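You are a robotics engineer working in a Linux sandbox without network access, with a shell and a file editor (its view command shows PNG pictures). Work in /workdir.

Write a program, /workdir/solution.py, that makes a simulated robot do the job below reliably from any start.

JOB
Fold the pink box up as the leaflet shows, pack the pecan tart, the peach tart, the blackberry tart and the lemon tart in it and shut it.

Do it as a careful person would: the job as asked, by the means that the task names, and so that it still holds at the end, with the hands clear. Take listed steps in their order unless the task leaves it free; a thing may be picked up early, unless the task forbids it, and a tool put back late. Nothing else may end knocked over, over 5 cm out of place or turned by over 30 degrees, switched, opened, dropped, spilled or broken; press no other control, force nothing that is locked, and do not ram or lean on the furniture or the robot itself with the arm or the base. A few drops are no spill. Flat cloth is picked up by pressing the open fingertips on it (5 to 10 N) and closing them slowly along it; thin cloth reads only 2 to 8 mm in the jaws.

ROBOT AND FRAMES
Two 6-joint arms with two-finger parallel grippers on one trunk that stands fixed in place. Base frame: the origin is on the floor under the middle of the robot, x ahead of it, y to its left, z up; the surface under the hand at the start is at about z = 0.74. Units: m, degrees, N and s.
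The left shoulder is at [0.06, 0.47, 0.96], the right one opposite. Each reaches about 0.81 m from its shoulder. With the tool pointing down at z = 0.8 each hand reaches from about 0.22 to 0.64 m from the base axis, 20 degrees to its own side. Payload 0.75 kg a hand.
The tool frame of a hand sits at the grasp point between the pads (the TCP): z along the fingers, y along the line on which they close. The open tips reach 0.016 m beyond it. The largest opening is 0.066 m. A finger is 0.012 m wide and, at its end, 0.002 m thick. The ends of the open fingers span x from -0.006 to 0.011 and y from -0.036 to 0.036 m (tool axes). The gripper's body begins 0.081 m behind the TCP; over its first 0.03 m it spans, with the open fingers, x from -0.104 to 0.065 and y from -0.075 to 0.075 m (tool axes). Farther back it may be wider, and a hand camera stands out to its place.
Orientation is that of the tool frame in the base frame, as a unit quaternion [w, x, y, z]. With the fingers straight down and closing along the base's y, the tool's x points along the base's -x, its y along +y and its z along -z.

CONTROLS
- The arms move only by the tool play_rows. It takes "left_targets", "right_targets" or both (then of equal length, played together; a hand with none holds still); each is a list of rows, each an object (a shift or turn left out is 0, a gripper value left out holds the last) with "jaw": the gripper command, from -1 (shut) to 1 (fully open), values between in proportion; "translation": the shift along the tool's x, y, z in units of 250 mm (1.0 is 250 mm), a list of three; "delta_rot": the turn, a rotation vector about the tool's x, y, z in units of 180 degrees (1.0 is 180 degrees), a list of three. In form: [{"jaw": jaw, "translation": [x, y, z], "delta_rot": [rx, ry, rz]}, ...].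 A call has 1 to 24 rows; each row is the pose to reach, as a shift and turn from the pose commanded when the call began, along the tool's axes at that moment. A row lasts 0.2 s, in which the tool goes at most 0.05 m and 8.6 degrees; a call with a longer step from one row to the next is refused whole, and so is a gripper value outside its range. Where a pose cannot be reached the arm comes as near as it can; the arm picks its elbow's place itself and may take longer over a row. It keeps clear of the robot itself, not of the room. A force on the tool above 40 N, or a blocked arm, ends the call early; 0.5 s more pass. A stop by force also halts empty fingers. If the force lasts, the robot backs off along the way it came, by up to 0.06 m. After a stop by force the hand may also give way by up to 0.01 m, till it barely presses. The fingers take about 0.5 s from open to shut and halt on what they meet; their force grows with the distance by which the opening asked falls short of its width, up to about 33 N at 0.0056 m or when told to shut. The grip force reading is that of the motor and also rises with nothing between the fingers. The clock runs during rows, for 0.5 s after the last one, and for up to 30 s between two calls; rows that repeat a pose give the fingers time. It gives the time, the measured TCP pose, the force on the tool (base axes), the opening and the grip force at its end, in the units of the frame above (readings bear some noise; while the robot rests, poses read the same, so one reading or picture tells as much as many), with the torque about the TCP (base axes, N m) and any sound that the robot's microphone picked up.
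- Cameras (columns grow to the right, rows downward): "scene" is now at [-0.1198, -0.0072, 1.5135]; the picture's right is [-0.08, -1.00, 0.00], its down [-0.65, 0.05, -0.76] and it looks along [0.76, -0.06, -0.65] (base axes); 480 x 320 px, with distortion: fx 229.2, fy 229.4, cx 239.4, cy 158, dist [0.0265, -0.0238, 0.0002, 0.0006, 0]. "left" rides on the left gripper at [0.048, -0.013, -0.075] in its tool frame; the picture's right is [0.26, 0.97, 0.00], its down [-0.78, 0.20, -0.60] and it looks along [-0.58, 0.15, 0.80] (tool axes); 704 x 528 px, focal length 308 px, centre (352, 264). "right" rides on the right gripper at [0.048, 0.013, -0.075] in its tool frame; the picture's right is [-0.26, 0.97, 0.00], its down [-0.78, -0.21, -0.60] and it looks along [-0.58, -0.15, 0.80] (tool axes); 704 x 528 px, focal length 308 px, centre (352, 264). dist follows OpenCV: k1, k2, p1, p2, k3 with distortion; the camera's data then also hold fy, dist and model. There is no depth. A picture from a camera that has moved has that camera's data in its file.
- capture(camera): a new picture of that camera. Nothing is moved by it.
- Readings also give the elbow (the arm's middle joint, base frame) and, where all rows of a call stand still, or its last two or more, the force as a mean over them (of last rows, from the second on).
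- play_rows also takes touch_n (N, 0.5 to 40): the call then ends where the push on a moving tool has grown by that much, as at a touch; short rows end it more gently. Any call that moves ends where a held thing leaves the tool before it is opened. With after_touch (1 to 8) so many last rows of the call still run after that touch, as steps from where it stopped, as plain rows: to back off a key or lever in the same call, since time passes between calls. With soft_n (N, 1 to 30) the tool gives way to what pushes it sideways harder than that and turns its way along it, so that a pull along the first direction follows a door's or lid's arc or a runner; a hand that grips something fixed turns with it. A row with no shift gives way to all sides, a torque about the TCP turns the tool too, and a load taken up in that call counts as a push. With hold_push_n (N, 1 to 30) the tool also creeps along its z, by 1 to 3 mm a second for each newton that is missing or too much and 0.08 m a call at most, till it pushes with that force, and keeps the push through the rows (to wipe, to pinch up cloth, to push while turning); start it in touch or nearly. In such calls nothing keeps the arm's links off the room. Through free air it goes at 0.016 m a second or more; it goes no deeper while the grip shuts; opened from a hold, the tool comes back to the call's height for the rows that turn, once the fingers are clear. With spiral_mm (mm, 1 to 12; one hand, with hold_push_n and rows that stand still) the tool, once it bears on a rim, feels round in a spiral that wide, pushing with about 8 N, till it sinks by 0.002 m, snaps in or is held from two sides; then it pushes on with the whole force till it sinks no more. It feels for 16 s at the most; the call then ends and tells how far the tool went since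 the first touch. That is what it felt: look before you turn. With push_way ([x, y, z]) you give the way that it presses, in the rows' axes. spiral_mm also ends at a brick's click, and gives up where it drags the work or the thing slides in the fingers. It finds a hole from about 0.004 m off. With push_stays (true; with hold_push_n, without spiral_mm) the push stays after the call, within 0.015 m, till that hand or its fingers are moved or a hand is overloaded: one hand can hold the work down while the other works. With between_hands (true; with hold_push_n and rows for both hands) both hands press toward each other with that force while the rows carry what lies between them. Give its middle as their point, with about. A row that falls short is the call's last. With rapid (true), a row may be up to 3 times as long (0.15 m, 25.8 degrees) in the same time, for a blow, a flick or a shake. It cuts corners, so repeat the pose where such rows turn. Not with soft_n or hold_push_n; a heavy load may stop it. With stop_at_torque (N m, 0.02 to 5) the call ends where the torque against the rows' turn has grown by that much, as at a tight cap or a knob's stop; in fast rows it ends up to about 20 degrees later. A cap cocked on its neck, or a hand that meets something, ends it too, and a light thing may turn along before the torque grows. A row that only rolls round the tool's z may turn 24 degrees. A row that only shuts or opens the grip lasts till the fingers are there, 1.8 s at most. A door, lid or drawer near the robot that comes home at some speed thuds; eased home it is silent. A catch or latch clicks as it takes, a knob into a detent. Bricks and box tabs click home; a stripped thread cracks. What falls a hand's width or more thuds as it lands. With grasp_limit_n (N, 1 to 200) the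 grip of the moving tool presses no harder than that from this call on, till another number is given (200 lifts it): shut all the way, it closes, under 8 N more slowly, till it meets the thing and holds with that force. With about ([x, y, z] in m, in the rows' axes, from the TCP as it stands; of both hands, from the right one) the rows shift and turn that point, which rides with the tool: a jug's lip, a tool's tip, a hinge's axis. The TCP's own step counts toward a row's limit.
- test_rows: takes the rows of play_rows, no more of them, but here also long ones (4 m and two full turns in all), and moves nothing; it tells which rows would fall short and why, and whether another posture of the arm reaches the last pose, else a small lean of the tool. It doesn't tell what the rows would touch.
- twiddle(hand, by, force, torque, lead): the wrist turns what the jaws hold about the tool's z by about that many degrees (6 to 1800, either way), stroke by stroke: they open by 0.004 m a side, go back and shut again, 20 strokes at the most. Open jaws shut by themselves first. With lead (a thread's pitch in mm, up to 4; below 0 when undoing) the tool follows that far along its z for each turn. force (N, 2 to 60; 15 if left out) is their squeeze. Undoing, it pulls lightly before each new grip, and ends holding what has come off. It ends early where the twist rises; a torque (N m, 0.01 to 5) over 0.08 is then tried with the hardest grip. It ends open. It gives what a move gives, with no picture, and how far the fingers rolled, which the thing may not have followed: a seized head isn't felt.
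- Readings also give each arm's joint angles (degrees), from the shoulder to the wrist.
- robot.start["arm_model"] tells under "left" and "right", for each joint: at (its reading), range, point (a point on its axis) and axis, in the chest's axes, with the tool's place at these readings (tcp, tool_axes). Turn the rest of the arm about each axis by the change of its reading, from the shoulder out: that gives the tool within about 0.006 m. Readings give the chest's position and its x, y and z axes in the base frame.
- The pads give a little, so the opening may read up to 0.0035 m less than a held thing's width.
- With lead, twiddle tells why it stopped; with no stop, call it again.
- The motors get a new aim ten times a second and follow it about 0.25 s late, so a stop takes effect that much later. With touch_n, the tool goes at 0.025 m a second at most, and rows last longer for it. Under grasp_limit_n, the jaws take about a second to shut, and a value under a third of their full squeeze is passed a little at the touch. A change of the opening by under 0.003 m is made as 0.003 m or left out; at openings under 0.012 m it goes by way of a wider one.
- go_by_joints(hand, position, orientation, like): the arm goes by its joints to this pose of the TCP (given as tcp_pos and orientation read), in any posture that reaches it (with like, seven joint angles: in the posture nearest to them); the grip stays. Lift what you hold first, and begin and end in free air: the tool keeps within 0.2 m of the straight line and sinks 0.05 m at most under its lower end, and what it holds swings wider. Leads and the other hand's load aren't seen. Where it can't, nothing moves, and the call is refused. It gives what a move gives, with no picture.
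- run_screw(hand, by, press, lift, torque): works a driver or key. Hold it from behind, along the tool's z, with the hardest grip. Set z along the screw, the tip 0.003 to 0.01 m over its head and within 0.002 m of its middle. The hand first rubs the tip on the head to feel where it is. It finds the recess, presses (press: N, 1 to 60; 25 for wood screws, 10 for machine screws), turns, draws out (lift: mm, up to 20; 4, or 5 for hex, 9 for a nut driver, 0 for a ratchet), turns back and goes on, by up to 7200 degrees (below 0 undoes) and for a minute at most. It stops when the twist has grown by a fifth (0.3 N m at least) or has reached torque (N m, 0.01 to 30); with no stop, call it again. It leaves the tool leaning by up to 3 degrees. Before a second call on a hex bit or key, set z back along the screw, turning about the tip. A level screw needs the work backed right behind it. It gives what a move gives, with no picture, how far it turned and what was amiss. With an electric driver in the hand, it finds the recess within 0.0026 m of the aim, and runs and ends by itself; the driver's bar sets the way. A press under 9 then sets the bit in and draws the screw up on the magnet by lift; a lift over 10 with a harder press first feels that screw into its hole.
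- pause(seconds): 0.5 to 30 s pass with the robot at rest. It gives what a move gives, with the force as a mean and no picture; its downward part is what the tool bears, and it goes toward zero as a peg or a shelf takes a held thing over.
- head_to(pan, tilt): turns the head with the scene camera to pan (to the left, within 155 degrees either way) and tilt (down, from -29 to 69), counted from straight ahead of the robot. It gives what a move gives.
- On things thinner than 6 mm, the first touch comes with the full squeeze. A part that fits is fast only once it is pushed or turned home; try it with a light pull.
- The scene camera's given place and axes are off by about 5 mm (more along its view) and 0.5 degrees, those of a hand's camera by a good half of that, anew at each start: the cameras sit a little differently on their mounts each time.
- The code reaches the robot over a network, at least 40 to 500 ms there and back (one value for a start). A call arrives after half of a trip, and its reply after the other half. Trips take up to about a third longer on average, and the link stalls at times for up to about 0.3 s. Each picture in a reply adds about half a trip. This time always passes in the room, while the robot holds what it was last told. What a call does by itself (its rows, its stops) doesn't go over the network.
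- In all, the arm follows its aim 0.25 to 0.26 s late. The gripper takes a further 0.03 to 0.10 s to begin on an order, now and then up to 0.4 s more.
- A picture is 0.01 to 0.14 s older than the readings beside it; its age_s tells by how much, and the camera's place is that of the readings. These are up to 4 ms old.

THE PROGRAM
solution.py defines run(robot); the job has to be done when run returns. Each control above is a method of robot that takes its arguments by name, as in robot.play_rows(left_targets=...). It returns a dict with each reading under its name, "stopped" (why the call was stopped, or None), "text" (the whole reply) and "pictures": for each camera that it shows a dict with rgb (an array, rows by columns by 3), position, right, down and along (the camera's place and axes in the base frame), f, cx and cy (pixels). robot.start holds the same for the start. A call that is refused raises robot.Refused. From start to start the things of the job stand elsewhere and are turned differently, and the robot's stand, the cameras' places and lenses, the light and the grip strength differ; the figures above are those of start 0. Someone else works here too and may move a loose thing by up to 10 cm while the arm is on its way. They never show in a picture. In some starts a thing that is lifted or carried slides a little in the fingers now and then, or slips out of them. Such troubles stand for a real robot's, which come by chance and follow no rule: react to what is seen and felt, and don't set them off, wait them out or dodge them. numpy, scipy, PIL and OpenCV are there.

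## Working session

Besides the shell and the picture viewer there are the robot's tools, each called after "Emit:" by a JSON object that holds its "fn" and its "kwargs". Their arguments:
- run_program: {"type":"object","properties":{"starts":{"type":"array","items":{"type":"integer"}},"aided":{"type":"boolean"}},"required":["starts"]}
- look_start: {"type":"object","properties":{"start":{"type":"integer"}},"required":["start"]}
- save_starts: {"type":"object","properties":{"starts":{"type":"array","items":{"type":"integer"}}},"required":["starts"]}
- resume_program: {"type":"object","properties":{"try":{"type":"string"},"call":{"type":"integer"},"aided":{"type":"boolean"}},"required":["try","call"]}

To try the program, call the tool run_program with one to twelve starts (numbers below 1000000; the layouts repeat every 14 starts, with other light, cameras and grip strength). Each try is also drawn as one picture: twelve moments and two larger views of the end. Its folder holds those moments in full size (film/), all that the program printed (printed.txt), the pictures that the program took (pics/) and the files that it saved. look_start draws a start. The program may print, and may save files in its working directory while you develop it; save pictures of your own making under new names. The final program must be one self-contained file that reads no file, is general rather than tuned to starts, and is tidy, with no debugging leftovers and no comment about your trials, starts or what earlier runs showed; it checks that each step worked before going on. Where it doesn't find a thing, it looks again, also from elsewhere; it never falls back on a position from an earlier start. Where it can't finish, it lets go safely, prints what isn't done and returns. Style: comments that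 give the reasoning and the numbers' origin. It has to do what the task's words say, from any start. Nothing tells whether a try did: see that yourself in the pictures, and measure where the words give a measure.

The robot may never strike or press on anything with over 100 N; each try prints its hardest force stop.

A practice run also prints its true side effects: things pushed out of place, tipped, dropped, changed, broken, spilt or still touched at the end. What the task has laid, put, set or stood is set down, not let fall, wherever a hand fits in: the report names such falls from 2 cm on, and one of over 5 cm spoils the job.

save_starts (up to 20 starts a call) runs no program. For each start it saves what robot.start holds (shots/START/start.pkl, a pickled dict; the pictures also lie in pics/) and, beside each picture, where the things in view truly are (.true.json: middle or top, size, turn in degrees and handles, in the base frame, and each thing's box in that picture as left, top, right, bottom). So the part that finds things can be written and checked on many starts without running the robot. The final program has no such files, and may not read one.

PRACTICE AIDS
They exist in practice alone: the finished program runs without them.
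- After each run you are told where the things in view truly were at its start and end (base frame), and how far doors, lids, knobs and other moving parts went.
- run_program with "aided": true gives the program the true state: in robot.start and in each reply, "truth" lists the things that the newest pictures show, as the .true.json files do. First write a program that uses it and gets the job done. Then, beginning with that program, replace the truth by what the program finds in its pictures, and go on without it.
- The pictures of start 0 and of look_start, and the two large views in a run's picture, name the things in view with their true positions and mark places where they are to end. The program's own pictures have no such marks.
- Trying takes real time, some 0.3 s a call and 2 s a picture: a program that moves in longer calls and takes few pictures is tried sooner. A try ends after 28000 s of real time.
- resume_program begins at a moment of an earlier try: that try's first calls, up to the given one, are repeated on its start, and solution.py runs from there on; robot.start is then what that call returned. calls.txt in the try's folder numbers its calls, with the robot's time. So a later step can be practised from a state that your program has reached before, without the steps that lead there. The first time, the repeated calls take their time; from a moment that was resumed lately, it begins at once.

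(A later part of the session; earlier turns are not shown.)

Emit:
{"fn": "run_program", "kwargs": {"starts": [112,113,114,115,116,117,119,120,121,123,124,125]}}

```text
start 112: the program ran to its end; ended at 1387 s after 576 calls; force stops 1, the hardest at 40 N; side effects: none; picture: runs/101_start112/film.png
truly, at the start (base frame, m): pink box middle [0.462, 0.066, 0.741], turned 5.0 degrees; pecan tart middle [0.445, -0.363, 0.755], turned 66.0 degrees; pink box inside top [0.462, 0.067, 0.743], turned 5.0 degrees; peach tart middle [0.479, -0.288, 0.755], turned 103.0 degrees; blackberry tart middle [0.363, -0.326, 0.755], turned 140.0 degrees; lemon tart middle [0.397, -0.251, 0.755], turned 177.0 degrees; small baking sheet middle [0.421, -0.307, 0.744], turned 66.0 degrees; pink box left side middle [0.361, 0.057, 0.741], turned to -0.0 degrees (shut 90.0, open 0.0); pink box left back ear middle [0.352, 0.163, 0.741], turned to 0.0 degrees (shut 90.0, open 0.0); pink box left front ear middle [0.37, -0.05, 0.741], turned to -0.0 degrees (shut 90.0, open 0.0); pink box back wall middle [0.453, 0.173, 0.741], turned to -0.0 degrees (shut 90.0, open 0.0); pink box front wall middle [0.472, -0.041, 0.741], turned to -0.0 degrees (shut 90.0, open 0.0); pink box wall top middle [0.474, -0.07, 0.741], turned to -0.0 degrees (shut 90.0, open 0.0); pink box inner wall middle [0.477, -0.098, 0.741], turned to 0.0 degrees (shut 90.0, open 0.0); pink box left lid wing middle [0.353, 0.27, 0.741], turned to 0.0 degrees (shut 90.0, open 0.0); pink box right side middle [0.564, 0.075, 0.741], turned to -0.0 degrees (shut 90.0, open 0.0)
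truly, at the end (base frame, m): pink box middle [0.421, -0.04, 0.741], turned 1.0 degrees; pecan tart middle [0.449, -0.006, 0.754], turned -98.0 degrees; peach tart middle [0.388, -0.008, 0.754], turned -135.0 degrees; blackberry tart middle [0.45, -0.067, 0.754], turned -117.0 degrees; small baking sheet middle [0.421, -0.307, 0.744], turned 66.0 degrees; pink box wall top middle [0.422, -0.118, 0.793], turned to 80.8 degrees (shut 90.0, open 0.0); pink box front wall middle [0.422, -0.122, 0.767], turned to 89.5 degrees (shut 90.0, open 0.0); pink box inner wall middle [0.422, -0.114, 0.768], turned to 98.3 degrees (shut 90.0, open 0.0); pink box lid flap middle [0.422, -0.111, 0.765], turned to 86.7 degrees (shut 90.0, open 0.0)
truly, parts that move: pink box left side turns from 90 (shut) to 0 (open) degrees: -0 at the start, -0 to 149.9 on the way, 89.6 at the end; pink box left back ear turns from 90 (shut) to 0 (open) degrees: 0 at the start, -39.6 to 151.3 on the way, 89.5 at the end; pink box left front ear turns from 90 (shut) to 0 (open) degrees: -0 at the start, -39.6 to 148.3 on the way, 89.6 at the end; pink box back wall turns from 90 (shut) to 0 (open) degrees: -0 at the start, -0.1 to 89.5 on the way, 89.1 at the end; pink box front wall turns from 90 (shut) to 0 (open) degrees: -0 at the start, -0 to 90.6 on the way, 89.5 at the end; pink box wall top turns from 90 (shut) to 0 (open) degrees: -0 at the start, -0.2 to 99 on the way, 80.8 at the end; pink box inner wall turns from 90 (shut) to 0 (open) degrees: 0 at the start, -0.1 to 111.3 on the way, 98.3 at the end; pink box left lid wing turns from 90 (shut) to 0 (open) degrees: 0 at the start, 0 to 161 on the way, 93.7 at the end
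The box is folded, packed and shut.

start 113: the program ran to its end; ended at 1271 s after 563 calls; force stops 1, the hardest at 40 N; side effects: none; picture: runs/101_start113/film.png
truly, at the start (base frame, m): pink box middle [0.434, 0.19, 0.741], turned -159.0 degrees; pecan tart middle [0.645, -0.215, 0.755], turned -143.0 degrees; pink box inside top [0.435, 0.189, 0.743], turned -159.0 degrees; peach tart middle [0.58, -0.264, 0.755], turned -106.0 degrees; blackberry tart middle [0.699, -0.287, 0.755], turned -69.0 degrees; lemon tart middle [0.634, -0.336, 0.755], turned -32.0 degrees; pink box right back ear middle [0.378, 0.054, 0.741], turned to 0.0 degrees (shut 90.0, open 0.0); pink box right side middle [0.339, 0.153, 0.741], turned to -0.0 degrees (shut 90.0, open 0.0); pink box back wall middle [0.473, 0.091, 0.741], turned to -0.0 degrees (shut 90.0, open 0.0); pink box right lid wing middle [0.426, -0.041, 0.741], turned to 0.0 degrees (shut 90.0, open 0.0); pink box right front ear middle [0.3, 0.253, 0.741], turned to -0.0 degrees (shut 90.0, open 0.0); pink box lid middle [0.511, -0.004, 0.741], turned to 0.0 degrees (shut 90.0, open 0.0); pink box front wall middle [0.395, 0.29, 0.741], turned to -0.0 degrees (shut 90.0, open 0.0); pink box left back ear middle [0.568, 0.128, 0.741], turned to 0.0 degrees (shut 90.0, open 0.0); pink box left side middle [0.529, 0.228, 0.741], turned to -0.0 degrees (shut 90.0, open 0.0); pink box wall top middle [0.384, 0.317, 0.741], turned to -0.0 degrees (shut 90.0, open 0.0)
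truly, at the end (base frame, m): pink box middle [0.422, -0.035, 0.741], turned 1.0 degrees; pecan tart middle [0.446, -0.006, 0.754], turned -124.0 degrees; peach tart middle [0.391, -0.002, 0.754], turned 29.0 degrees; blackberry tart middle [0.452, -0.064, 0.754], turned -129.0 degrees; pink box wall top middle [0.424, -0.114, 0.793], turned to 81.3 degrees (shut 90.0, open 0.0); pink box front wall middle [0.424, -0.117, 0.767], turned to 89.5 degrees (shut 90.0, open 0.0); pink box inner wall middle [0.424, -0.11, 0.768], turned to 97.8 degrees (shut 90.0, open 0.0); pink box lid flap middle [0.424, -0.105, 0.771], turned to 87.1 degrees (shut 90.0, open 0.0); small baking sheet middle [0.639, -0.275, 0.744], turned -143.0 degrees
truly, parts that move: pink box right back ear turns from 90 (shut) to 0 (open) degrees: 0 at the start, -29.7 to 158.2 on the way, 89.5 at the end; pink box right side turns from 90 (shut) to 0 (open) degrees: -0 at the start, -0 to 147.7 on the way, 91 at the end; pink box back wall turns from 90 (shut) to 0 (open) degrees: -0 at the start, -1.5 to 90 on the way, 87.5 at the end; pink box right lid wing turns from 90 (shut) to 0 (open) degrees: 0 at the start, 0 to 159.9 on the way, 89.8 at the end; pink box right front ear turns from 90 (shut) to 0 (open) degrees: -0 at the start, -29.4 to 156.7 on the way, 89.6 at the end; pink box lid turns from 90 (shut) to 0 (open) degrees: 0 at the start, -1.5 to 92.6 on the way, 92.6 at the end; pink box front wall turns from 90 (shut) to 0 (open) degrees: -0 at the start, -0 to 90.6 on the way, 89.5 at the end; pink box left back ear turns from 90 (shut) to 0 (open) degrees: 0 at the start, -15.2 to 147.3 on the way, 89.4 at the end
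The box is folded, packed and shut.

start 114: the program ran to its end; ended at 1380 s after 533 calls; force stops 1, the hardest at 40 N; side effects: none; picture: runs/101_start114/film.png
truly, at the start (base frame, m): pink box middle [0.366, 0.053, 0.741], turned -15.0 degrees; pecan tart middle [0.363, -0.354, 0.755], turned -2.0 degrees; pink box inside top [0.366, 0.055, 0.743], turned -15.0 degrees; peach tart middle [0.445, -0.356, 0.755], turned 35.0 degrees; blackberry tart middle [0.365, -0.264, 0.755], turned 72.0 degrees; lemon tart middle [0.447, -0.266, 0.755], turned 109.0 degrees; pink box left front ear middle [0.239, -0.024, 0.741], turned to -0.0 degrees (shut 90.0, open 0.0); pink box front wall middle [0.338, -0.05, 0.741], turned to -0.0 degrees (shut 90.0, open 0.0); pink box wall top middle [0.33, -0.078, 0.741], turned to -0.0 degrees (shut 90.0, open 0.0); pink box inner wall middle [0.323, -0.106, 0.741], turned to 0.0 degrees (shut 90.0, open 0.0); pink box left side middle [0.267, 0.08, 0.741], turned to -0.0 degrees (shut 90.0, open 0.0); pink box right front ear middle [0.436, -0.077, 0.741], turned to -0.0 degrees (shut 90.0, open 0.0); pink box right side middle [0.464, 0.027, 0.741], turned to -0.0 degrees (shut 90.0, open 0.0); pink box left back ear middle [0.295, 0.183, 0.741], turned to 0.0 degrees (shut 90.0, open 0.0); pink box back wall middle [0.394, 0.157, 0.741], turned to -0.0 degrees (shut 90.0, open 0.0); pink box right back ear middle [0.492, 0.13, 0.741], turned to 0.0 degrees (shut 90.0, open 0.0)
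truly, at the end (base frame, m): pink box middle [0.418, -0.046, 0.741], turned -1.0 degrees; pecan tart middle [0.385, -0.014, 0.754], turned -45.0 degrees; peach tart middle [0.448, -0.015, 0.754], turned -133.0 degrees; blackberry tart middle [0.448, -0.073, 0.754], turned 177.0 degrees; small baking sheet middle [0.405, -0.31, 0.744], turned -2.0 degrees; pink box wall top middle [0.418, -0.125, 0.793], turned to 81.4 degrees (shut 90.0, open 0.0); pink box front wall middle [0.418, -0.128, 0.767], turned to 89.5 degrees (shut 90.0, open 0.0); pink box inner wall middle [0.418, -0.121, 0.768], turned to 97.7 degrees (shut 90.0, open 0.0); pink box lid flap middle [0.418, -0.117, 0.765], turned to 87.8 degrees (shut 90.0, open 0.0)
truly, parts that move: pink box left front ear turns from 90 (shut) to 0 (open) degrees: -0 at the start, -25.8 to 150 on the way, 89.6 at the end; pink box front wall turns from 90 (shut) to 0 (open) degrees: -0 at the start, -0 to 90.6 on the way, 89.5 at the end; pink box wall top turns from 90 (shut) to 0 (open) degrees: -0 at the start, -0.1 to 98.7 on the way, 81.4 at the end; pink box inner wall turns from 90 (shut) to 0 (open) degrees: 0 at the start, -0.1 to 112.5 on the way, 97.7 at the end; pink box left side turns from 90 (shut) to 0 (open) degrees: -0 at the start, -0 to 145.7 on the way, 89.5 at the end; pink box right front ear turns from 90 (shut) to 0 (open) degrees: -0 at the start, -11.9 to 154.2 on the way, 89.6 at the end; pink box right side turns from 90 (shut) to 0 (open) degrees: -0 at the start, -0 to 142.1 on the way, 89.5 at the end; pink box left back ear turns from 90 (shut) to 0 (open) degrees: 0 at the start, -25.8 to 149.5 on the way, 89.6 at the end
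The box is folded, packed and shut.

start 115: the program ran to its end; ended at 1330 s after 578 calls; force stops 0; side effects: none; picture: runs/101_start115/film.png
truly, at the start (base frame, m): pink box middle [0.469, 0.258, 0.741], turned 24.0 degrees; pecan tart middle [0.511, -0.235, 0.755], turned -88.0 degrees; pink box inside top [0.468, 0.26, 0.743], turned 24.0 degrees; peach tart middle [0.514, -0.317, 0.755], turned -51.0 degrees; blackberry tart middle [0.601, -0.231, 0.755], turned -14.0 degrees; lemon tart middle [0.604, -0.313, 0.755], turned 23.0 degrees; pink box left front ear middle [0.419, 0.119, 0.741], turned to -0.0 degrees (shut 90.0, open 0.0); pink box left side middle [0.375, 0.217, 0.741], turned to -0.0 degrees (shut 90.0, open 0.0); pink box front wall middle [0.512, 0.16, 0.741], turned to -0.0 degrees (shut 90.0, open 0.0); pink box wall top middle [0.524, 0.134, 0.741], turned to -0.0 degrees (shut 90.0, open 0.0); pink box inner wall middle [0.535, 0.108, 0.741], turned to 0.0 degrees (shut 90.0, open 0.0); pink box left back ear middle [0.333, 0.315, 0.741], turned to 0.0 degrees (shut 90.0, open 0.0); pink box right front ear middle [0.606, 0.201, 0.741], turned to -0.0 degrees (shut 90.0, open 0.0); pink box back wall middle [0.426, 0.356, 0.741], turned to -0.0 degrees (shut 90.0, open 0.0); small baking sheet middle [0.558, -0.274, 0.744], turned -88.0 degrees; pink box right side middle [0.563, 0.299, 0.741], turned to -0.0 degrees (shut 90.0, open 0.0)
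truly, at the end (base frame, m): pink box middle [0.423, -0.04, 0.741], turned 0.0 degrees; pecan tart middle [0.391, -0.011, 0.754], turned 32.0 degrees; peach tart middle [0.453, -0.007, 0.754], turned 148.0 degrees; blackberry tart middle [0.451, -0.067, 0.754], turned -58.0 degrees; small baking sheet middle [0.558, -0.274, 0.744], turned -88.0 degrees; pink box wall top middle [0.423, -0.119, 0.793], turned to 79.8 degrees (shut 90.0, open 0.0); pink box front wall middle [0.423, -0.122, 0.767], turned to 89.5 degrees (shut 90.0, open 0.0); pink box inner wall middle [0.423, -0.115, 0.768], turned to 99.3 degrees (shut 90.0, open 0.0); pink box lid flap middle [0.423, -0.111, 0.766], turned to 87.3 degrees (shut 90.0, open 0.0)
truly, parts that move: pink box left front ear turns from 90 (shut) to 0 (open) degrees: -0 at the start, -20.6 to 148.9 on the way, 89.6 at the end; pink box left side turns from 90 (shut) to 0 (open) degrees: -0 at the start, -0 to 145.9 on the way, 89.5 at the end; pink box front wall turns from 90 (shut) to 0 (open) degrees: -0 at the start, -0 to 90.5 on the way, 89.5 at the end; pink box wall top turns from 90 (shut) to 0 (open) degrees: -0 at the start, -0.1 to 99 on the way, 79.8 at the end; pink box inner wall turns from 90 (shut) to 0 (open) degrees: 0 at the start, 0 to 111.9 on the way, 99.3 at the end; pink box left back ear turns from 90 (shut) to 0 (open) degrees: 0 at the start, -20.8 to 146.9 on the way, 89.6 at the end; pink box right front ear turns from 90 (shut) to 0 (open) degrees: -0 at the start, -27.8 to 152.2 on the way, 89.6 at the end; pink box back wall turns from 90 (shut) to 0 (open) degrees: -0 at the start, -0.2 to 90.3 on the way, 89.2 at the end
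The box is folded, packed and shut.

start 116: the program ran to its end; ended at 1317 s after 576 calls; force stops 1, the hardest at 40 N; side effects: none; picture: runs/101_start116/film.png
truly, at the start (base frame, m): pink box middle [0.392, 0.07, 0.741], turned -31.0 degrees; pecan tart middle [0.587, -0.27, 0.755], turned 166.0 degrees; pink box inside top [0.393, 0.072, 0.743], turned -31.0 degrees; peach tart middle [0.508, -0.251, 0.755], turned -157.0 degrees; blackberry tart middle [0.566, -0.358, 0.755], turned -120.0 degrees; lemon tart middle [0.486, -0.338, 0.755], turned -83.0 degrees; pink box front wall middle [0.337, -0.022, 0.741], turned to -0.0 degrees (shut 90.0, open 0.0); pink box left side middle [0.305, 0.123, 0.741], turned to -0.0 degrees (shut 90.0, open 0.0); pink box left front ear middle [0.249, 0.031, 0.741], turned to -0.0 degrees (shut 90.0, open 0.0); pink box wall top middle [0.322, -0.046, 0.741], turned to -0.0 degrees (shut 90.0, open 0.0); pink box inner wall middle [0.307, -0.071, 0.741], turned to 0.0 degrees (shut 90.0, open 0.0); pink box right side middle [0.48, 0.017, 0.741], turned to -0.0 degrees (shut 90.0, open 0.0); pink box back wall middle [0.448, 0.162, 0.741], turned to -0.0 degrees (shut 90.0, open 0.0); pink box right front ear middle [0.424, -0.075, 0.741], turned to -0.0 degrees (shut 90.0, open 0.0); pink box left back ear middle [0.36, 0.214, 0.741], turned to 0.0 degrees (shut 90.0, open 0.0); pink box right back ear middle [0.535, 0.109, 0.741], turned to 0.0 degrees (shut 90.0, open 0.0)
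truly, at the end (base frame, m): pink box middle [0.419, -0.042, 0.741], turned 0.0 degrees; pecan tart middle [0.388, -0.008, 0.754], turned 120.0 degrees; peach tart middle [0.447, -0.01, 0.754], turned -158.0 degrees; lemon tart middle [0.448, -0.068, 0.754], turned 37.0 degrees; small baking sheet middle [0.537, -0.304, 0.744], turned 166.0 degrees; pink box wall top middle [0.419, -0.12, 0.793], turned to 81.2 degrees (shut 90.0, open 0.0); pink box front wall middle [0.42, -0.124, 0.767], turned to 89.5 degrees (shut 90.0, open 0.0); pink box inner wall middle [0.419, -0.117, 0.768], turned to 97.9 degrees (shut 90.0, open 0.0); pink box lid flap middle [0.419, -0.112, 0.769], turned to 86.5 degrees (shut 90.0, open 0.0)
truly, parts that move: pink box front wall turns from 90 (shut) to 0 (open) degrees: -0 at the start, -0 to 90.5 on the way, 89.5 at the end; pink box left side turns from 90 (shut) to 0 (open) degrees: -0 at the start, -0 to 141.7 on the way, 89.5 at the end; pink box left front ear turns from 90 (shut) to 0 (open) degrees: -0 at the start, -14.8 to 149.4 on the way, 89.6 at the end; pink box wall top turns from 90 (shut) to 0 (open) degrees: -0 at the start, -0.1 to 98.1 on the way, 81.2 at the end; pink box inner wall turns from 90 (shut) to 0 (open) degrees: 0 at the start, 0 to 112.7 on the way, 97.9 at the end; pink box right side turns from 90 (shut) to 0 (open) degrees: -0 at the start, -0 to 148.2 on the way, 89.5 at the end; pink box back wall turns from 90 (shut) to 0 (open) degrees: -0 at the start, -0.7 to 89.8 on the way, 87.6 at the end; pink box right front ear turns from 90 (shut) to 0 (open) degrees: -0 at the start, -27.1 to 157.9 on the way, 89.6 at the end
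The box is folded, packed and shut.

start 117: the program ran to its end; ended at 1248 s after 572 calls; force stops 1, the hardest at 40 N; side effects: none; picture: runs/101_start117/film.png
truly, at the start (base frame, m): pink box middle [0.477, 0.072, 0.741], turned -9.0 degrees; pecan tart middle [0.458, -0.381, 0.755], turned 41.0 degrees; pink box inside top [0.478, 0.074, 0.743], turned -9.0 degrees; peach tart middle [0.52, -0.328, 0.755], turned 78.0 degrees; blackberry tart middle [0.399, -0.313, 0.755], turned 115.0 degrees; lemon tart middle [0.461, -0.26, 0.755], turned 152.0 degrees; small baking sheet middle [0.459, -0.32, 0.744], turned 41.0 degrees; pink box left side middle [0.376, 0.088, 0.741], turned to -0.0 degrees (shut 90.0, open 0.0); pink box left front ear middle [0.36, -0.018, 0.741], turned to -0.0 degrees (shut 90.0, open 0.0); pink box front wall middle [0.461, -0.034, 0.741], turned to -0.0 degrees (shut 90.0, open 0.0); pink box left back ear middle [0.393, 0.194, 0.741], turned to 0.0 degrees (shut 90.0, open 0.0); pink box wall top middle [0.456, -0.062, 0.741], turned to -0.0 degrees (shut 90.0, open 0.0); pink box inner wall middle [0.452, -0.09, 0.741], turned to 0.0 degrees (shut 90.0, open 0.0); pink box back wall middle [0.494, 0.178, 0.741], turned to -0.0 degrees (shut 90.0, open 0.0); pink box right side middle [0.578, 0.056, 0.741], turned to -0.0 degrees (shut 90.0, open 0.0); pink box right front ear middle [0.561, -0.05, 0.741], turned to -0.0 degrees (shut 90.0, open 0.0)
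truly, at the end (base frame, m): pink box middle [0.419, -0.037, 0.741], turned 1.0 degrees; pecan tart middle [0.387, -0.007, 0.754], turned 176.0 degrees; peach tart middle [0.447, -0.003, 0.754], turned 89.0 degrees; blackberry tart middle [0.447, -0.067, 0.754], turned -142.0 degrees; small baking sheet middle [0.459, -0.32, 0.744], turned 41.0 degrees; pink box wall top middle [0.42, -0.116, 0.793], turned to 80.2 degrees (shut 90.0, open 0.0); pink box front wall middle [0.42, -0.119, 0.767], turned to 89.5 degrees (shut 90.0, open 0.0); pink box inner wall middle [0.42, -0.112, 0.768], turned to 98.9 degrees (shut 90.0, open 0.0); pink box lid flap middle [0.42, -0.107, 0.772], turned to 87.5 degrees (shut 90.0, open 0.0)
truly, parts that move: pink box left side turns from 90 (shut) to 0 (open) degrees: -0 at the start, -0 to 142 on the way, 89.5 at the end; pink box left front ear turns from 90 (shut) to 0 (open) degrees: -0 at the start, -15.7 to 152.9 on the way, 89.6 at the end; pink box front wall turns from 90 (shut) to 0 (open) degrees: -0 at the start, -0.1 to 90.6 on the way, 89.5 at the end; pink box left back ear turns from 90 (shut) to 0 (open) degrees: 0 at the start, -15.7 to 147.1 on the way, 89.4 at the end; pink box wall top turns from 90 (shut) to 0 (open) degrees: -0 at the start, -0.1 to 98.4 on the way, 80.2 at the end; pink box inner wall turns from 90 (shut) to 0 (open) degrees: 0 at the start, -0.1 to 108.4 on the way, 98.9 at the end; pink box back wall turns from 90 (shut) to 0 (open) degrees: -0 at the start, -0.8 to 90 on the way, 87.5 at the end; pink box right side turns from 90 (shut) to 0 (open) degrees: -0 at the start, -0 to 146.8 on the way, 90.3 at the end
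The box is folded, packed and shut.

start 119: the program ran to its end; ended at 1430 s after 652 calls; force stops 4, the hardest at 40 N; side effects: none; picture: runs/101_start119/film.png
truly, at the start (base frame, m): pink box middle [0.421, 0.045, 0.741], turned 46.0 degrees; pecan tart middle [0.345, -0.341, 0.755], turned -8.0 degrees; pink box inside top [0.42, 0.046, 0.743], turned 46.0 degrees; peach tart middle [0.427, -0.352, 0.755], turned 29.0 degrees; blackberry tart middle [0.357, -0.252, 0.755], turned 66.0 degrees; lemon tart middle [0.439, -0.262, 0.755], turned 103.0 degrees; pink box left back ear middle [0.273, 0.045, 0.741], turned to 0.0 degrees (shut 90.0, open 0.0); small baking sheet middle [0.392, -0.302, 0.744], turned -8.0 degrees; pink box left side middle [0.35, -0.029, 0.741], turned to 0.0 degrees (shut 90.0, open 0.0); pink box back wall middle [0.344, 0.119, 0.741], turned to -0.0 degrees (shut 90.0, open 0.0); pink box left lid wing middle [0.204, 0.125, 0.741], turned to 0.0 degrees (shut 90.0, open 0.0); pink box lid middle [0.27, 0.189, 0.741], turned to -0.0 degrees (shut 90.0, open 0.0); pink box left front ear middle [0.428, -0.103, 0.741], turned to -0.0 degrees (shut 90.0, open 0.0); pink box front wall middle [0.498, -0.03, 0.741], turned to -0.0 degrees (shut 90.0, open 0.0); pink box right back ear middle [0.415, 0.192, 0.741], turned to 0.0 degrees (shut 90.0, open 0.0); pink box right side middle [0.492, 0.118, 0.741], turned to -0.0 degrees (shut 90.0, open 0.0)
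truly, at the end (base frame, m): pink box middle [0.419, -0.038, 0.741], turned 2.0 degrees; pecan tart middle [0.447, -0.001, 0.754], turned 174.0 degrees; peach tart middle [0.387, -0.006, 0.754], turned 163.0 degrees; blackberry tart middle [0.449, -0.068, 0.754], turned 171.0 degrees; small baking sheet middle [0.392, -0.302, 0.744], turned -8.0 degrees; pink box wall top middle [0.421, -0.117, 0.793], turned to 81.2 degrees (shut 90.0, open 0.0); pink box front wall middle [0.421, -0.12, 0.767], turned to 89.5 degrees (shut 90.0, open 0.0); pink box inner wall middle [0.421, -0.113, 0.768], turned to 97.9 degrees (shut 90.0, open 0.0); pink box lid flap middle [0.421, -0.109, 0.765], turned to 86.5 degrees (shut 90.0, open 0.0)
truly, parts that move: pink box left back ear turns from 90 (shut) to 0 (open) degrees: 0 at the start, -13.3 to 150.3 on the way, 89.5 at the end; pink box left side turns from 90 (shut) to 0 (open) degrees: 0 at the start, 0 to 142.8 on the way, 89.6 at the end; pink box back wall turns from 90 (shut) to 0 (open) degrees: -0 at the start, -0.6 to 88.9 on the way, 88.9 at the end; pink box left lid wing turns from 90 (shut) to 0 (open) degrees: 0 at the start, 0 to 159.8 on the way, 90 at the end; pink box lid turns from 90 (shut) to 0 (open) degrees: -0 at the start, -1.6 to 93.5 on the way, 93.5 at the end; pink box left front ear turns from 90 (shut) to 0 (open) degrees: -0 at the start, -13.1 to 146.4 on the way, 89.6 at the end; pink box front wall turns from 90 (shut) to 0 (open) degrees: -0 at the start, -0 to 90.6 on the way, 89.5 at the end; pink box right back ear turns from 90 (shut) to 0 (open) degrees: 0 at the start, -15.9 to 148.7 on the way, 84.2 at the end
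The box is folded, packed and shut.

start 120: the program ran to its end; ended at 1244 s after 566 calls; force stops 1, the hardest at 40 N; side effects: none; picture: runs/101_start120/film.png
truly, at the start (base frame, m): pink box middle [0.445, 0.049, 0.741], turned 1.0 degrees; pecan tart middle [0.453, -0.267, 0.755], turned -179.0 degrees; pink box inside top [0.445, 0.051, 0.743], turned 1.0 degrees; peach tart middle [0.371, -0.269, 0.755], turned -142.0 degrees; blackberry tart middle [0.455, -0.357, 0.755], turned -105.0 degrees; lemon tart middle [0.373, -0.359, 0.755], turned -68.0 degrees; pink box left front ear middle [0.344, -0.059, 0.741], turned to -0.0 degrees (shut 90.0, open 0.0); pink box left side middle [0.343, 0.048, 0.741], turned to -0.0 degrees (shut 90.0, open 0.0); pink box front wall middle [0.446, -0.058, 0.741], turned to -0.0 degrees (shut 90.0, open 0.0); pink box left back ear middle [0.342, 0.155, 0.741], turned to 0.0 degrees (shut 90.0, open 0.0); pink box wall top middle [0.446, -0.087, 0.741], turned to -0.0 degrees (shut 90.0, open 0.0); pink box inner wall middle [0.446, -0.115, 0.741], turned to 0.0 degrees (shut 90.0, open 0.0); small baking sheet middle [0.413, -0.313, 0.744], turned -179.0 degrees; pink box back wall middle [0.444, 0.157, 0.741], turned to -0.0 degrees (shut 90.0, open 0.0); pink box right front ear middle [0.548, -0.057, 0.741], turned to -0.0 degrees (shut 90.0, open 0.0); pink box right side middle [0.547, 0.05, 0.741], turned to -0.0 degrees (shut 90.0, open 0.0)
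truly, at the end (base frame, m): pink box middle [0.422, -0.039, 0.741], turned 1.0 degrees; pecan tart middle [0.391, -0.008, 0.754], turned -59.0 degrees; peach tart middle [0.454, -0.004, 0.754], turned -140.0 degrees; blackberry tart middle [0.451, -0.068, 0.754], turned 13.0 degrees; small baking sheet middle [0.413, -0.313, 0.744], turned -179.0 degrees; pink box wall top middle [0.424, -0.117, 0.793], turned to 80.1 degrees (shut 90.0, open 0.0); pink box front wall middle [0.424, -0.12, 0.767], turned to 89.5 degrees (shut 90.0, open 0.0); pink box inner wall middle [0.424, -0.113, 0.768], turned to 99.0 degrees (shut 90.0, open 0.0); pink box lid flap middle [0.424, -0.11, 0.766], turned to 87.7 degrees (shut 90.0, open 0.0)
truly, parts that move: pink box left front ear turns from 90 (shut) to 0 (open) degrees: -0 at the start, -17 to 149.7 on the way, 89.6 at the end; pink box left side turns from 90 (shut) to 0 (open) degrees: -0 at the start, -0 to 144 on the way, 89.5 at the end; pink box front wall turns from 90 (shut) to 0 (open) degrees: -0 at the start, -0 to 90.6 on the way, 89.5 at the end; pink box left back ear turns from 90 (shut) to 0 (open) degrees: 0 at the start, -17.2 to 145.5 on the way, 89.6 at the end; pink box wall top turns from 90 (shut) to 0 (open) degrees: -0 at the start, -0.1 to 98.6 on the way, 80.1 at the end; pink box inner wall turns from 90 (shut) to 0 (open) degrees: 0 at the start, -0.1 to 108.2 on the way, 99 at the end; pink box back wall turns from 90 (shut) to 0 (open) degrees: -0 at the start, -0.4 to 90.3 on the way, 89.7 at the end; pink box right front ear turns from 90 (shut) to 0 (open) degrees: -0 at the start, -16.2 to 163.9 on the way, 89.6 at the end
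The box is folded, packed and shut.

start 121: the program ran to its end; ended at 1101 s after 517 calls; force stops 0; side effects: none; picture: runs/101_start121/film.png
truly, at the start (base frame, m): pink box middle [0.473, 0.034, 0.741], turned 7.0 degrees; pecan tart middle [0.4, -0.243, 0.755], turned -99.0 degrees; pink box inside top [0.473, 0.036, 0.743], turned 7.0 degrees; peach tart middle [0.388, -0.324, 0.755], turned -62.0 degrees; blackberry tart middle [0.489, -0.257, 0.755], turned -25.0 degrees; lemon tart middle [0.477, -0.338, 0.755], turned 12.0 degrees; pink box left side middle [0.372, 0.021, 0.741], turned to -0.0 degrees (shut 90.0, open 0.0); pink box left back ear middle [0.359, 0.127, 0.741], turned to 0.0 degrees (shut 90.0, open 0.0); small baking sheet middle [0.438, -0.291, 0.744], turned -99.0 degrees; pink box back wall middle [0.46, 0.141, 0.741], turned to -0.0 degrees (shut 90.0, open 0.0); pink box left front ear middle [0.385, -0.085, 0.741], turned to -0.0 degrees (shut 90.0, open 0.0); pink box left lid wing middle [0.356, 0.234, 0.741], turned to 0.0 degrees (shut 90.0, open 0.0); pink box front wall middle [0.486, -0.072, 0.741], turned to -0.0 degrees (shut 90.0, open 0.0); pink box lid middle [0.447, 0.242, 0.741], turned to 0.0 degrees (shut 90.0, open 0.0); pink box wall top middle [0.49, -0.101, 0.741], turned to -0.0 degrees (shut 90.0, open 0.0); pink box right side middle [0.574, 0.047, 0.741], turned to -0.0 degrees (shut 90.0, open 0.0)
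truly, at the end (base frame, m): pink box middle [0.424, -0.039, 0.741], turned 2.0 degrees; pecan tart middle [0.394, -0.007, 0.754], turned 22.0 degrees; peach tart middle [0.454, -0.01, 0.754], turned -64.0 degrees; lemon tart middle [0.454, -0.066, 0.754], turned 131.0 degrees; small baking sheet middle [0.438, -0.291, 0.744], turned -99.0 degrees; pink box wall top middle [0.427, -0.117, 0.793], turned to 80.6 degrees (shut 90.0, open 0.0); pink box front wall middle [0.427, -0.12, 0.767], turned to 89.5 degrees (shut 90.0, open 0.0); pink box inner wall middle [0.426, -0.113, 0.768], turned to 98.5 degrees (shut 90.0, open 0.0); pink box lid flap middle [0.426, -0.109, 0.766], turned to 87.3 degrees (shut 90.0, open 0.0)
truly, parts that move: pink box left side turns from 90 (shut) to 0 (open) degrees: -0 at the start, -0 to 145.3 on the way, 89.5 at the end; pink box left back ear turns from 90 (shut) to 0 (open) degrees: 0 at the start, -24.4 to 147.2 on the way, 89.5 at the end; pink box back wall turns from 90 (shut) to 0 (open) degrees: -0 at the start, -0.2 to 90.2 on the way, 89.1 at the end; pink box left front ear turns from 90 (shut) to 0 (open) degrees: -0 at the start, -24.4 to 147.6 on the way, 89.6 at the end; pink box left lid wing turns from 90 (shut) to 0 (open) degrees: 0 at the start, 0 to 159.7 on the way, 90 at the end; pink box front wall turns from 90 (shut) to 0 (open) degrees: -0 at the start, -0 to 90.6 on the way, 89.5 at the end; pink box lid turns from 90 (shut) to 0 (open) degrees: 0 at the start, -1.5 to 92.8 on the way, 92.8 at the end; pink box wall top turns from 90 (shut) to 0 (open) degrees: -0 at the start, -0.1 to 98.8 on the way, 80.6 at the end
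The box is folded, packed and shut.

start 123: the program ran to its end; ended at 1277 s after 568 calls; force stops 1, the hardest at 40 N; side effects: none; picture: runs/101_start123/film.png
truly, at the start (base frame, m): pink box middle [0.437, 0.082, 0.741], turned -7.0 degrees; pecan tart middle [0.543, -0.351, 0.755], turned 49.0 degrees; pink box inside top [0.437, 0.084, 0.743], turned -7.0 degrees; peach tart middle [0.597, -0.289, 0.755], turned 86.0 degrees; blackberry tart middle [0.475, -0.291, 0.755], turned 123.0 degrees; lemon tart middle [0.529, -0.23, 0.755], turned 160.0 degrees; pink box left side middle [0.335, 0.094, 0.741], turned to -0.0 degrees (shut 90.0, open 0.0); pink box left front ear middle [0.323, -0.013, 0.741], turned to -0.0 degrees (shut 90.0, open 0.0); pink box front wall middle [0.424, -0.025, 0.741], turned to -0.0 degrees (shut 90.0, open 0.0); pink box wall top middle [0.421, -0.053, 0.741], turned to -0.0 degrees (shut 90.0, open 0.0); pink box inner wall middle [0.417, -0.082, 0.741], turned to 0.0 degrees (shut 90.0, open 0.0); pink box left back ear middle [0.348, 0.2, 0.741], turned to 0.0 degrees (shut 90.0, open 0.0); pink box back wall middle [0.449, 0.188, 0.741], turned to -0.0 degrees (shut 90.0, open 0.0); small baking sheet middle [0.536, -0.29, 0.744], turned 49.0 degrees; pink box right side middle [0.538, 0.07, 0.741], turned to -0.0 degrees (shut 90.0, open 0.0); pink box right front ear middle [0.525, -0.037, 0.741], turned to -0.0 degrees (shut 90.0, open 0.0)
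truly, at the end (base frame, m): pink box middle [0.422, -0.032, 0.741], turned 1.0 degrees; pecan tart middle [0.391, -0.005, 0.754], turned -175.0 degrees; peach tart middle [0.448, -0.001, 0.754], turned 147.0 degrees; blackberry tart middle [0.452, -0.056, 0.754], turned 48.0 degrees; small baking sheet middle [0.536, -0.29, 0.744], turned 49.0 degrees; pink box wall top middle [0.424, -0.11, 0.793], turned to 81.7 degrees (shut 90.0, open 0.0); pink box front wall middle [0.424, -0.114, 0.767], turned to 89.5 degrees (shut 90.0, open 0.0); pink box inner wall middle [0.424, -0.106, 0.768], turned to 97.5 degrees (shut 90.0, open 0.0); pink box lid flap middle [0.424, -0.103, 0.765], turned to 87.1 degrees (shut 90.0, open 0.0)
truly, parts that move: pink box left side turns from 90 (shut) to 0 (open) degrees: -0 at the start, -0 to 147.5 on the way, 89.5 at the end; pink box left front ear turns from 90 (shut) to 0 (open) degrees: -0 at the start, -25.4 to 156.1 on the way, 89.6 at the end; pink box front wall turns from 90 (shut) to 0 (open) degrees: -0 at the start, -0.1 to 90.6 on the way, 89.5 at the end; pink box wall top turns from 90 (shut) to 0 (open) degrees: -0 at the start, -0.1 to 99 on the way, 81.7 at the end; pink box inner wall turns from 90 (shut) to 0 (open) degrees: 0 at the start, -0.1 to 112.6 on the way, 97.5 at the end; pink box left back ear turns from 90 (shut) to 0 (open) degrees: 0 at the start, -25.6 to 145.7 on the way, 89.6 at the end; pink box back wall turns from 90 (shut) to 0 (open) degrees: -0 at the start, -0.2 to 90.2 on the way, 89.5 at the end; pink box right side turns from 90 (shut) to 0 (open) degrees: -0 at the start, -0 to 147.2 on the way, 90 at the end
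The box is folded, packed and shut.

start 124: the program ran to its end; ended at 1410 s after 538 calls; force stops 0; side effects: none; picture: runs/101_start124/film.png
truly, at the start (base frame, m): pink box middle [0.474, 0.147, 0.741], turned 179.0 degrees; pecan tart middle [0.546, -0.256, 0.755], turned -116.0 degrees; pink box inside top [0.474, 0.146, 0.743], turned 179.0 degrees; peach tart middle [0.511, -0.33, 0.755], turned -79.0 degrees; blackberry tart middle [0.628, -0.295, 0.755], turned -42.0 degrees; lemon tart middle [0.592, -0.369, 0.755], turned -5.0 degrees; small baking sheet middle [0.569, -0.313, 0.744], turned -116.0 degrees; pink box lid flap middle [0.468, -0.159, 0.741], turned to 0.0 degrees (shut 90.0, open 0.0); pink box right back ear middle [0.37, 0.042, 0.741], turned to 0.0 degrees (shut 90.0, open 0.0); pink box right lid wing middle [0.378, -0.063, 0.741], turned to 0.0 degrees (shut 90.0, open 0.0); pink box right side middle [0.371, 0.149, 0.741], turned to -0.0 degrees (shut 90.0, open 0.0); pink box lid middle [0.47, -0.062, 0.741], turned to 0.0 degrees (shut 90.0, open 0.0); pink box left lid wing middle [0.562, -0.067, 0.741], turned to 0.0 degrees (shut 90.0, open 0.0); pink box back wall middle [0.472, 0.04, 0.741], turned to -0.0 degrees (shut 90.0, open 0.0); pink box right front ear middle [0.373, 0.257, 0.741], turned to -0.0 degrees (shut 90.0, open 0.0); pink box left back ear middle [0.574, 0.039, 0.741], turned to 0.0 degrees (shut 90.0, open 0.0)
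truly, at the end (base frame, m): pink box middle [0.43, -0.041, 0.741], turned 1.0 degrees; pecan tart middle [0.4, -0.01, 0.754], turned 4.0 degrees; peach tart middle [0.458, -0.008, 0.754], turned -65.0 degrees; blackberry tart middle [0.459, -0.065, 0.754], turned -102.0 degrees; small baking sheet middle [0.569, -0.313, 0.744], turned -116.0 degrees; pink box wall top middle [0.432, -0.12, 0.793], turned to 80.9 degrees (shut 90.0, open 0.0); pink box front wall middle [0.432, -0.123, 0.767], turned to 89.5 degrees (shut 90.0, open 0.0); pink box inner wall middle [0.432, -0.116, 0.768], turned to 98.2 degrees (shut 90.0, open 0.0); pink box lid flap middle [0.432, -0.112, 0.766], turned to 87.3 degrees (shut 90.0, open 0.0)
truly, parts that move: pink box lid flap turns from 90 (shut) to 0 (open) degrees: 0 at the start, 0 to 121.8 on the way, 87.3 at the end; pink box right back ear turns from 90 (shut) to 0 (open) degrees: 0 at the start, -27.9 to 144.1 on the way, 89.6 at the end; pink box right lid wing turns from 90 (shut) to 0 (open) degrees: 0 at the start, 0 to 159.8 on the way, 90 at the end; pink box right side turns from 90 (shut) to 0 (open) degrees: -0 at the start, -0 to 146.9 on the way, 89.5 at the end; pink box lid turns from 90 (shut) to 0 (open) degrees: 0 at the start, -1.7 to 92.7 on the way, 92.7 at the end; pink box left lid wing turns from 90 (shut) to 0 (open) degrees: 0 at the start, 0 to 156.7 on the way, 89 at the end; pink box back wall turns from 90 (shut) to 0 (open) degrees: -0 at the start, -1.6 to 90.2 on the way, 89.2 at the end; pink box right front ear turns from 90 (shut) to 0 (open) degrees: -0 at the start, -27.9 to 154.2 on the way, 89.6 at the end
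The box is folded, packed and shut.

start 125: the program ran to its end; ended at 1285 s after 546 calls; force stops 0; side effects: none; picture: runs/101_start125/film.png
truly, at the start (base frame, m): pink box middle [0.35, 0.053, 0.741], turned 4.0 degrees; pecan tart middle [0.443, -0.221, 0.755], turned -139.0 degrees; pink box inside top [0.35, 0.055, 0.743], turned 4.0 degrees; peach tart middle [0.381, -0.275, 0.755], turned -102.0 degrees; blackberry tart middle [0.501, -0.29, 0.755], turned -65.0 degrees; lemon tart middle [0.439, -0.343, 0.755], turned -28.0 degrees; small baking sheet middle [0.441, -0.282, 0.744], turned -139.0 degrees; pink box left front ear middle [0.255, -0.061, 0.741], turned to -0.0 degrees (shut 90.0, open 0.0); pink box left side middle [0.248, 0.046, 0.741], turned to -0.0 degrees (shut 90.0, open 0.0); pink box front wall middle [0.357, -0.054, 0.741], turned to -0.0 degrees (shut 90.0, open 0.0); pink box wall top middle [0.359, -0.083, 0.741], turned to -0.0 degrees (shut 90.0, open 0.0); pink box inner wall middle [0.361, -0.111, 0.741], turned to 0.0 degrees (shut 90.0, open 0.0); pink box left back ear middle [0.24, 0.152, 0.741], turned to 0.0 degrees (shut 90.0, open 0.0); pink box right front ear middle [0.459, -0.047, 0.741], turned to -0.0 degrees (shut 90.0, open 0.0); pink box back wall middle [0.342, 0.16, 0.741], turned to -0.0 degrees (shut 90.0, open 0.0); pink box right side middle [0.452, 0.06, 0.741], turned to -0.0 degrees (shut 90.0, open 0.0)
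truly, at the end (base frame, m): pink box middle [0.416, -0.023, 0.741], turned 1.0 degrees; pecan tart middle [0.444, 0.008, 0.754], turned -123.0 degrees; blackberry tart middle [0.448, -0.049, 0.754], turned -123.0 degrees; lemon tart middle [0.385, 0.009, 0.754], turned -87.0 degrees; small baking sheet middle [0.441, -0.282, 0.744], turned -139.0 degrees; pink box wall top middle [0.418, -0.102, 0.793], turned to 80.9 degrees (shut 90.0, open 0.0); pink box front wall middle [0.418, -0.105, 0.767], turned to 89.5 degrees (shut 90.0, open 0.0); pink box inner wall middle [0.418, -0.098, 0.768], turned to 98.2 degrees (shut 90.0, open 0.0); pink box lid flap middle [0.418, -0.093, 0.765], turned to 85.8 degrees (shut 90.0, open 0.0)
truly, parts that move: pink box left front ear turns from 90 (shut) to 0 (open) degrees: -0 at the start, -26.5 to 151.8 on the way, 89.6 at the end; pink box left side turns from 90 (shut) to 0 (open) degrees: -0 at the start, -0 to 148.1 on the way, 89.6 at the end; pink box front wall turns from 90 (shut) to 0 (open) degrees: -0 at the start, -0 to 90.6 on the way, 89.5 at the end; pink box wall top turns from 90 (shut) to 0 (open) degrees: -0 at the start, -0.1 to 98.8 on the way, 80.9 at the end; pink box inner wall turns from 90 (shut) to 0 (open) degrees: 0 at the start, -0.1 to 109 on the way, 98.2 at the end; pink box left back ear turns from 90 (shut) to 0 (open) degrees: 0 at the start, -26.7 to 151.6 on the way, 89.5 at the end; pink box right front ear turns from 90 (shut) to 0 (open) degrees: -0 at the start, -16.7 to 151.8 on the way, 89.6 at the end; pink box back wall turns from 90 (shut) to 0 (open) degrees: -0 at the start, -0.7 to 88.4 on the way, 88.4 at the end
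The box is folded, packed and shut.
```

```bash
cd /workdir && ls runs | tail -15 && ls runs/101_start112 runs/101_start112/film && wc -l solution.py && python3 -m py_compile solution.py && echo ok
```

```text
100_start88
100_start96
100_start99
101_start112
101_start113
101_start114
101_start115
101_start116
101_start117
101_start119
101_start120
101_start121
101_start123
101_start124
101_start125
runs/101_start112:
calls.txt
film
film.png
pics
printed.txt
solution.py

runs/101_start112/film:
00_0s.png
01_38s.png
02_94s.png
03_137s.png
04_219s.png
05_308s.png
06_476s.png
07_663s.png
08_824s.png
09_964s.png
10_1189s.png
11_1387s.png
2204 solution.py
ok
```

```bash
cd /workdir && cat mont.py && for d in runs/101_start*; do echo "== $d"; tail -5 $d/printed.txt; done
```

```text
import sys,glob
from PIL import Image, ImageDraw
def mont(files,cols,w,out='dbg/a.png',rot=True):
    ims=[]
    for f in files:
        im=Image.open(f).convert('RGB')
        if rot and ('left' in f.split('/')[-1] or 'right' in f.split('/')[-1]): im=im.rotate(180)
        im=im.resize((w,int(w*im.height/im.width)),Image.LANCZOS); ImageDraw.Draw(im).text((4,4),f.split('/')[-1],fill=(255,255,0)); ims.append(im)
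    h=max(i.height for i in ims); rows=(len(ims)+cols-1)//cols
    W=Image.new('RGB',(w*cols,h*rows))
    for i,im in enumerate(ims): W.paste(im,((i%cols)*w,(i//cols)*h))
    W.save(out)
if __name__=='__main__':
    cols,w=int(sys.argv[1]),int(sys.argv[2]); mont(sys.argv[3:],cols,w)
== runs/101_start112
The box is folded, packed and shut.
== runs/101_start113
The box is folded, packed and shut.
== runs/101_start114
The box is folded, packed and shut.
== runs/101_start115
The box is folded, packed and shut.
== runs/101_start116
The box is folded, packed and shut.
== runs/101_start117
The box is folded, packed and shut.
== runs/101_start119
The box is folded, packed and shut.
== runs/101_start120
The box is folded, packed and shut.
== runs/101_start121
The box is folded, packed and shut.
== runs/101_start123
The box is folded, packed and shut.
== runs/101_start124
The box is folded, packed and shut.
== runs/101_start125
The box is folded, packed and shut.
```

```bash
cd /workdir && cmp solution.py runs/101_start112/solution.py && echo same && python3 mont.py 4 480 runs/101_start*/film/11_*.png && cp dbg/a.png dbg/end101.png && ls runs/101_start112/pics | tail -12
```

```text
same
599_right.json
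599_right.png
609_right.json
609_right.png
610_right.json
610_right.png
614_left.json
614_left.png
618_right.json
618_right.png
634_right.json
634_right.png
```

View /workdir/dbg/end101.png

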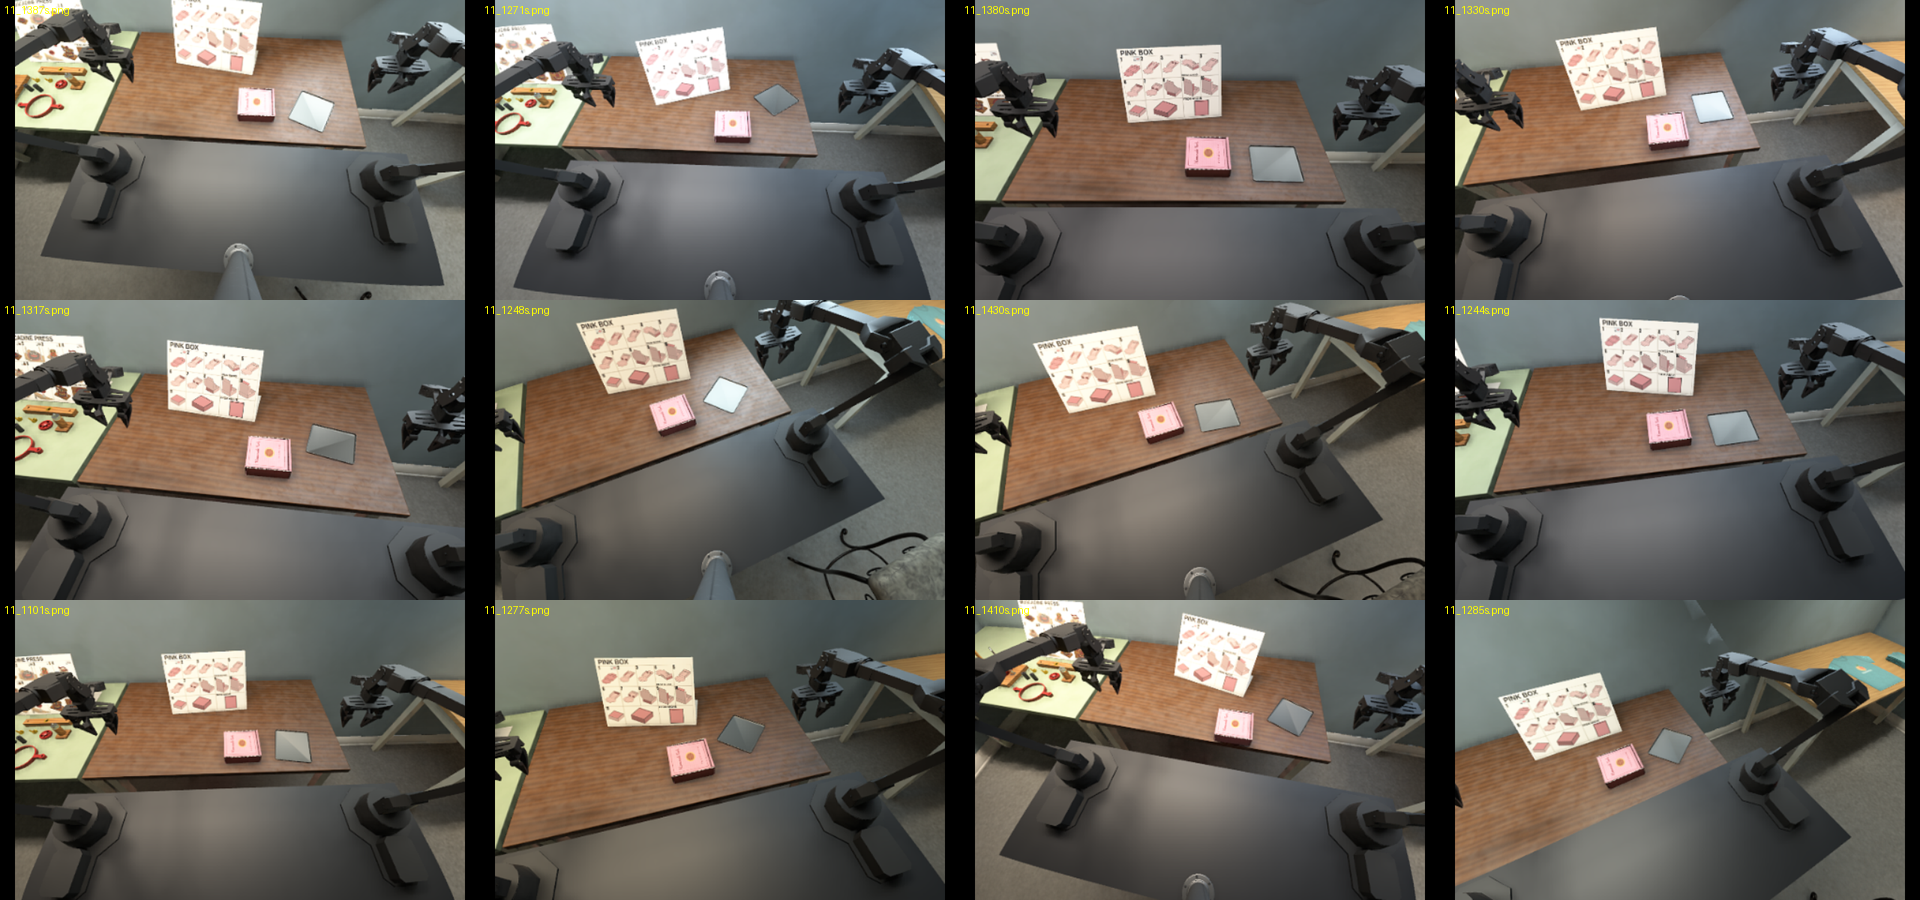

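```bash
cd /workdir && python3 mont.py 4 480 runs/101_start*/film/09_*.png && cp dbg/a.png dbg/mid101.png && python3 mont.py 4 440 $(for d in runs/101_start*; do ls $d/pics/*.png | tail -1; done) && cp dbg/a.png dbg/last101.png && python3 mont.py 8 240 $(ls runs/101_start112/pics/*.png | tail -40) && cp dbg/a.png dbg/seq112.png
```

```text
(no output)
```

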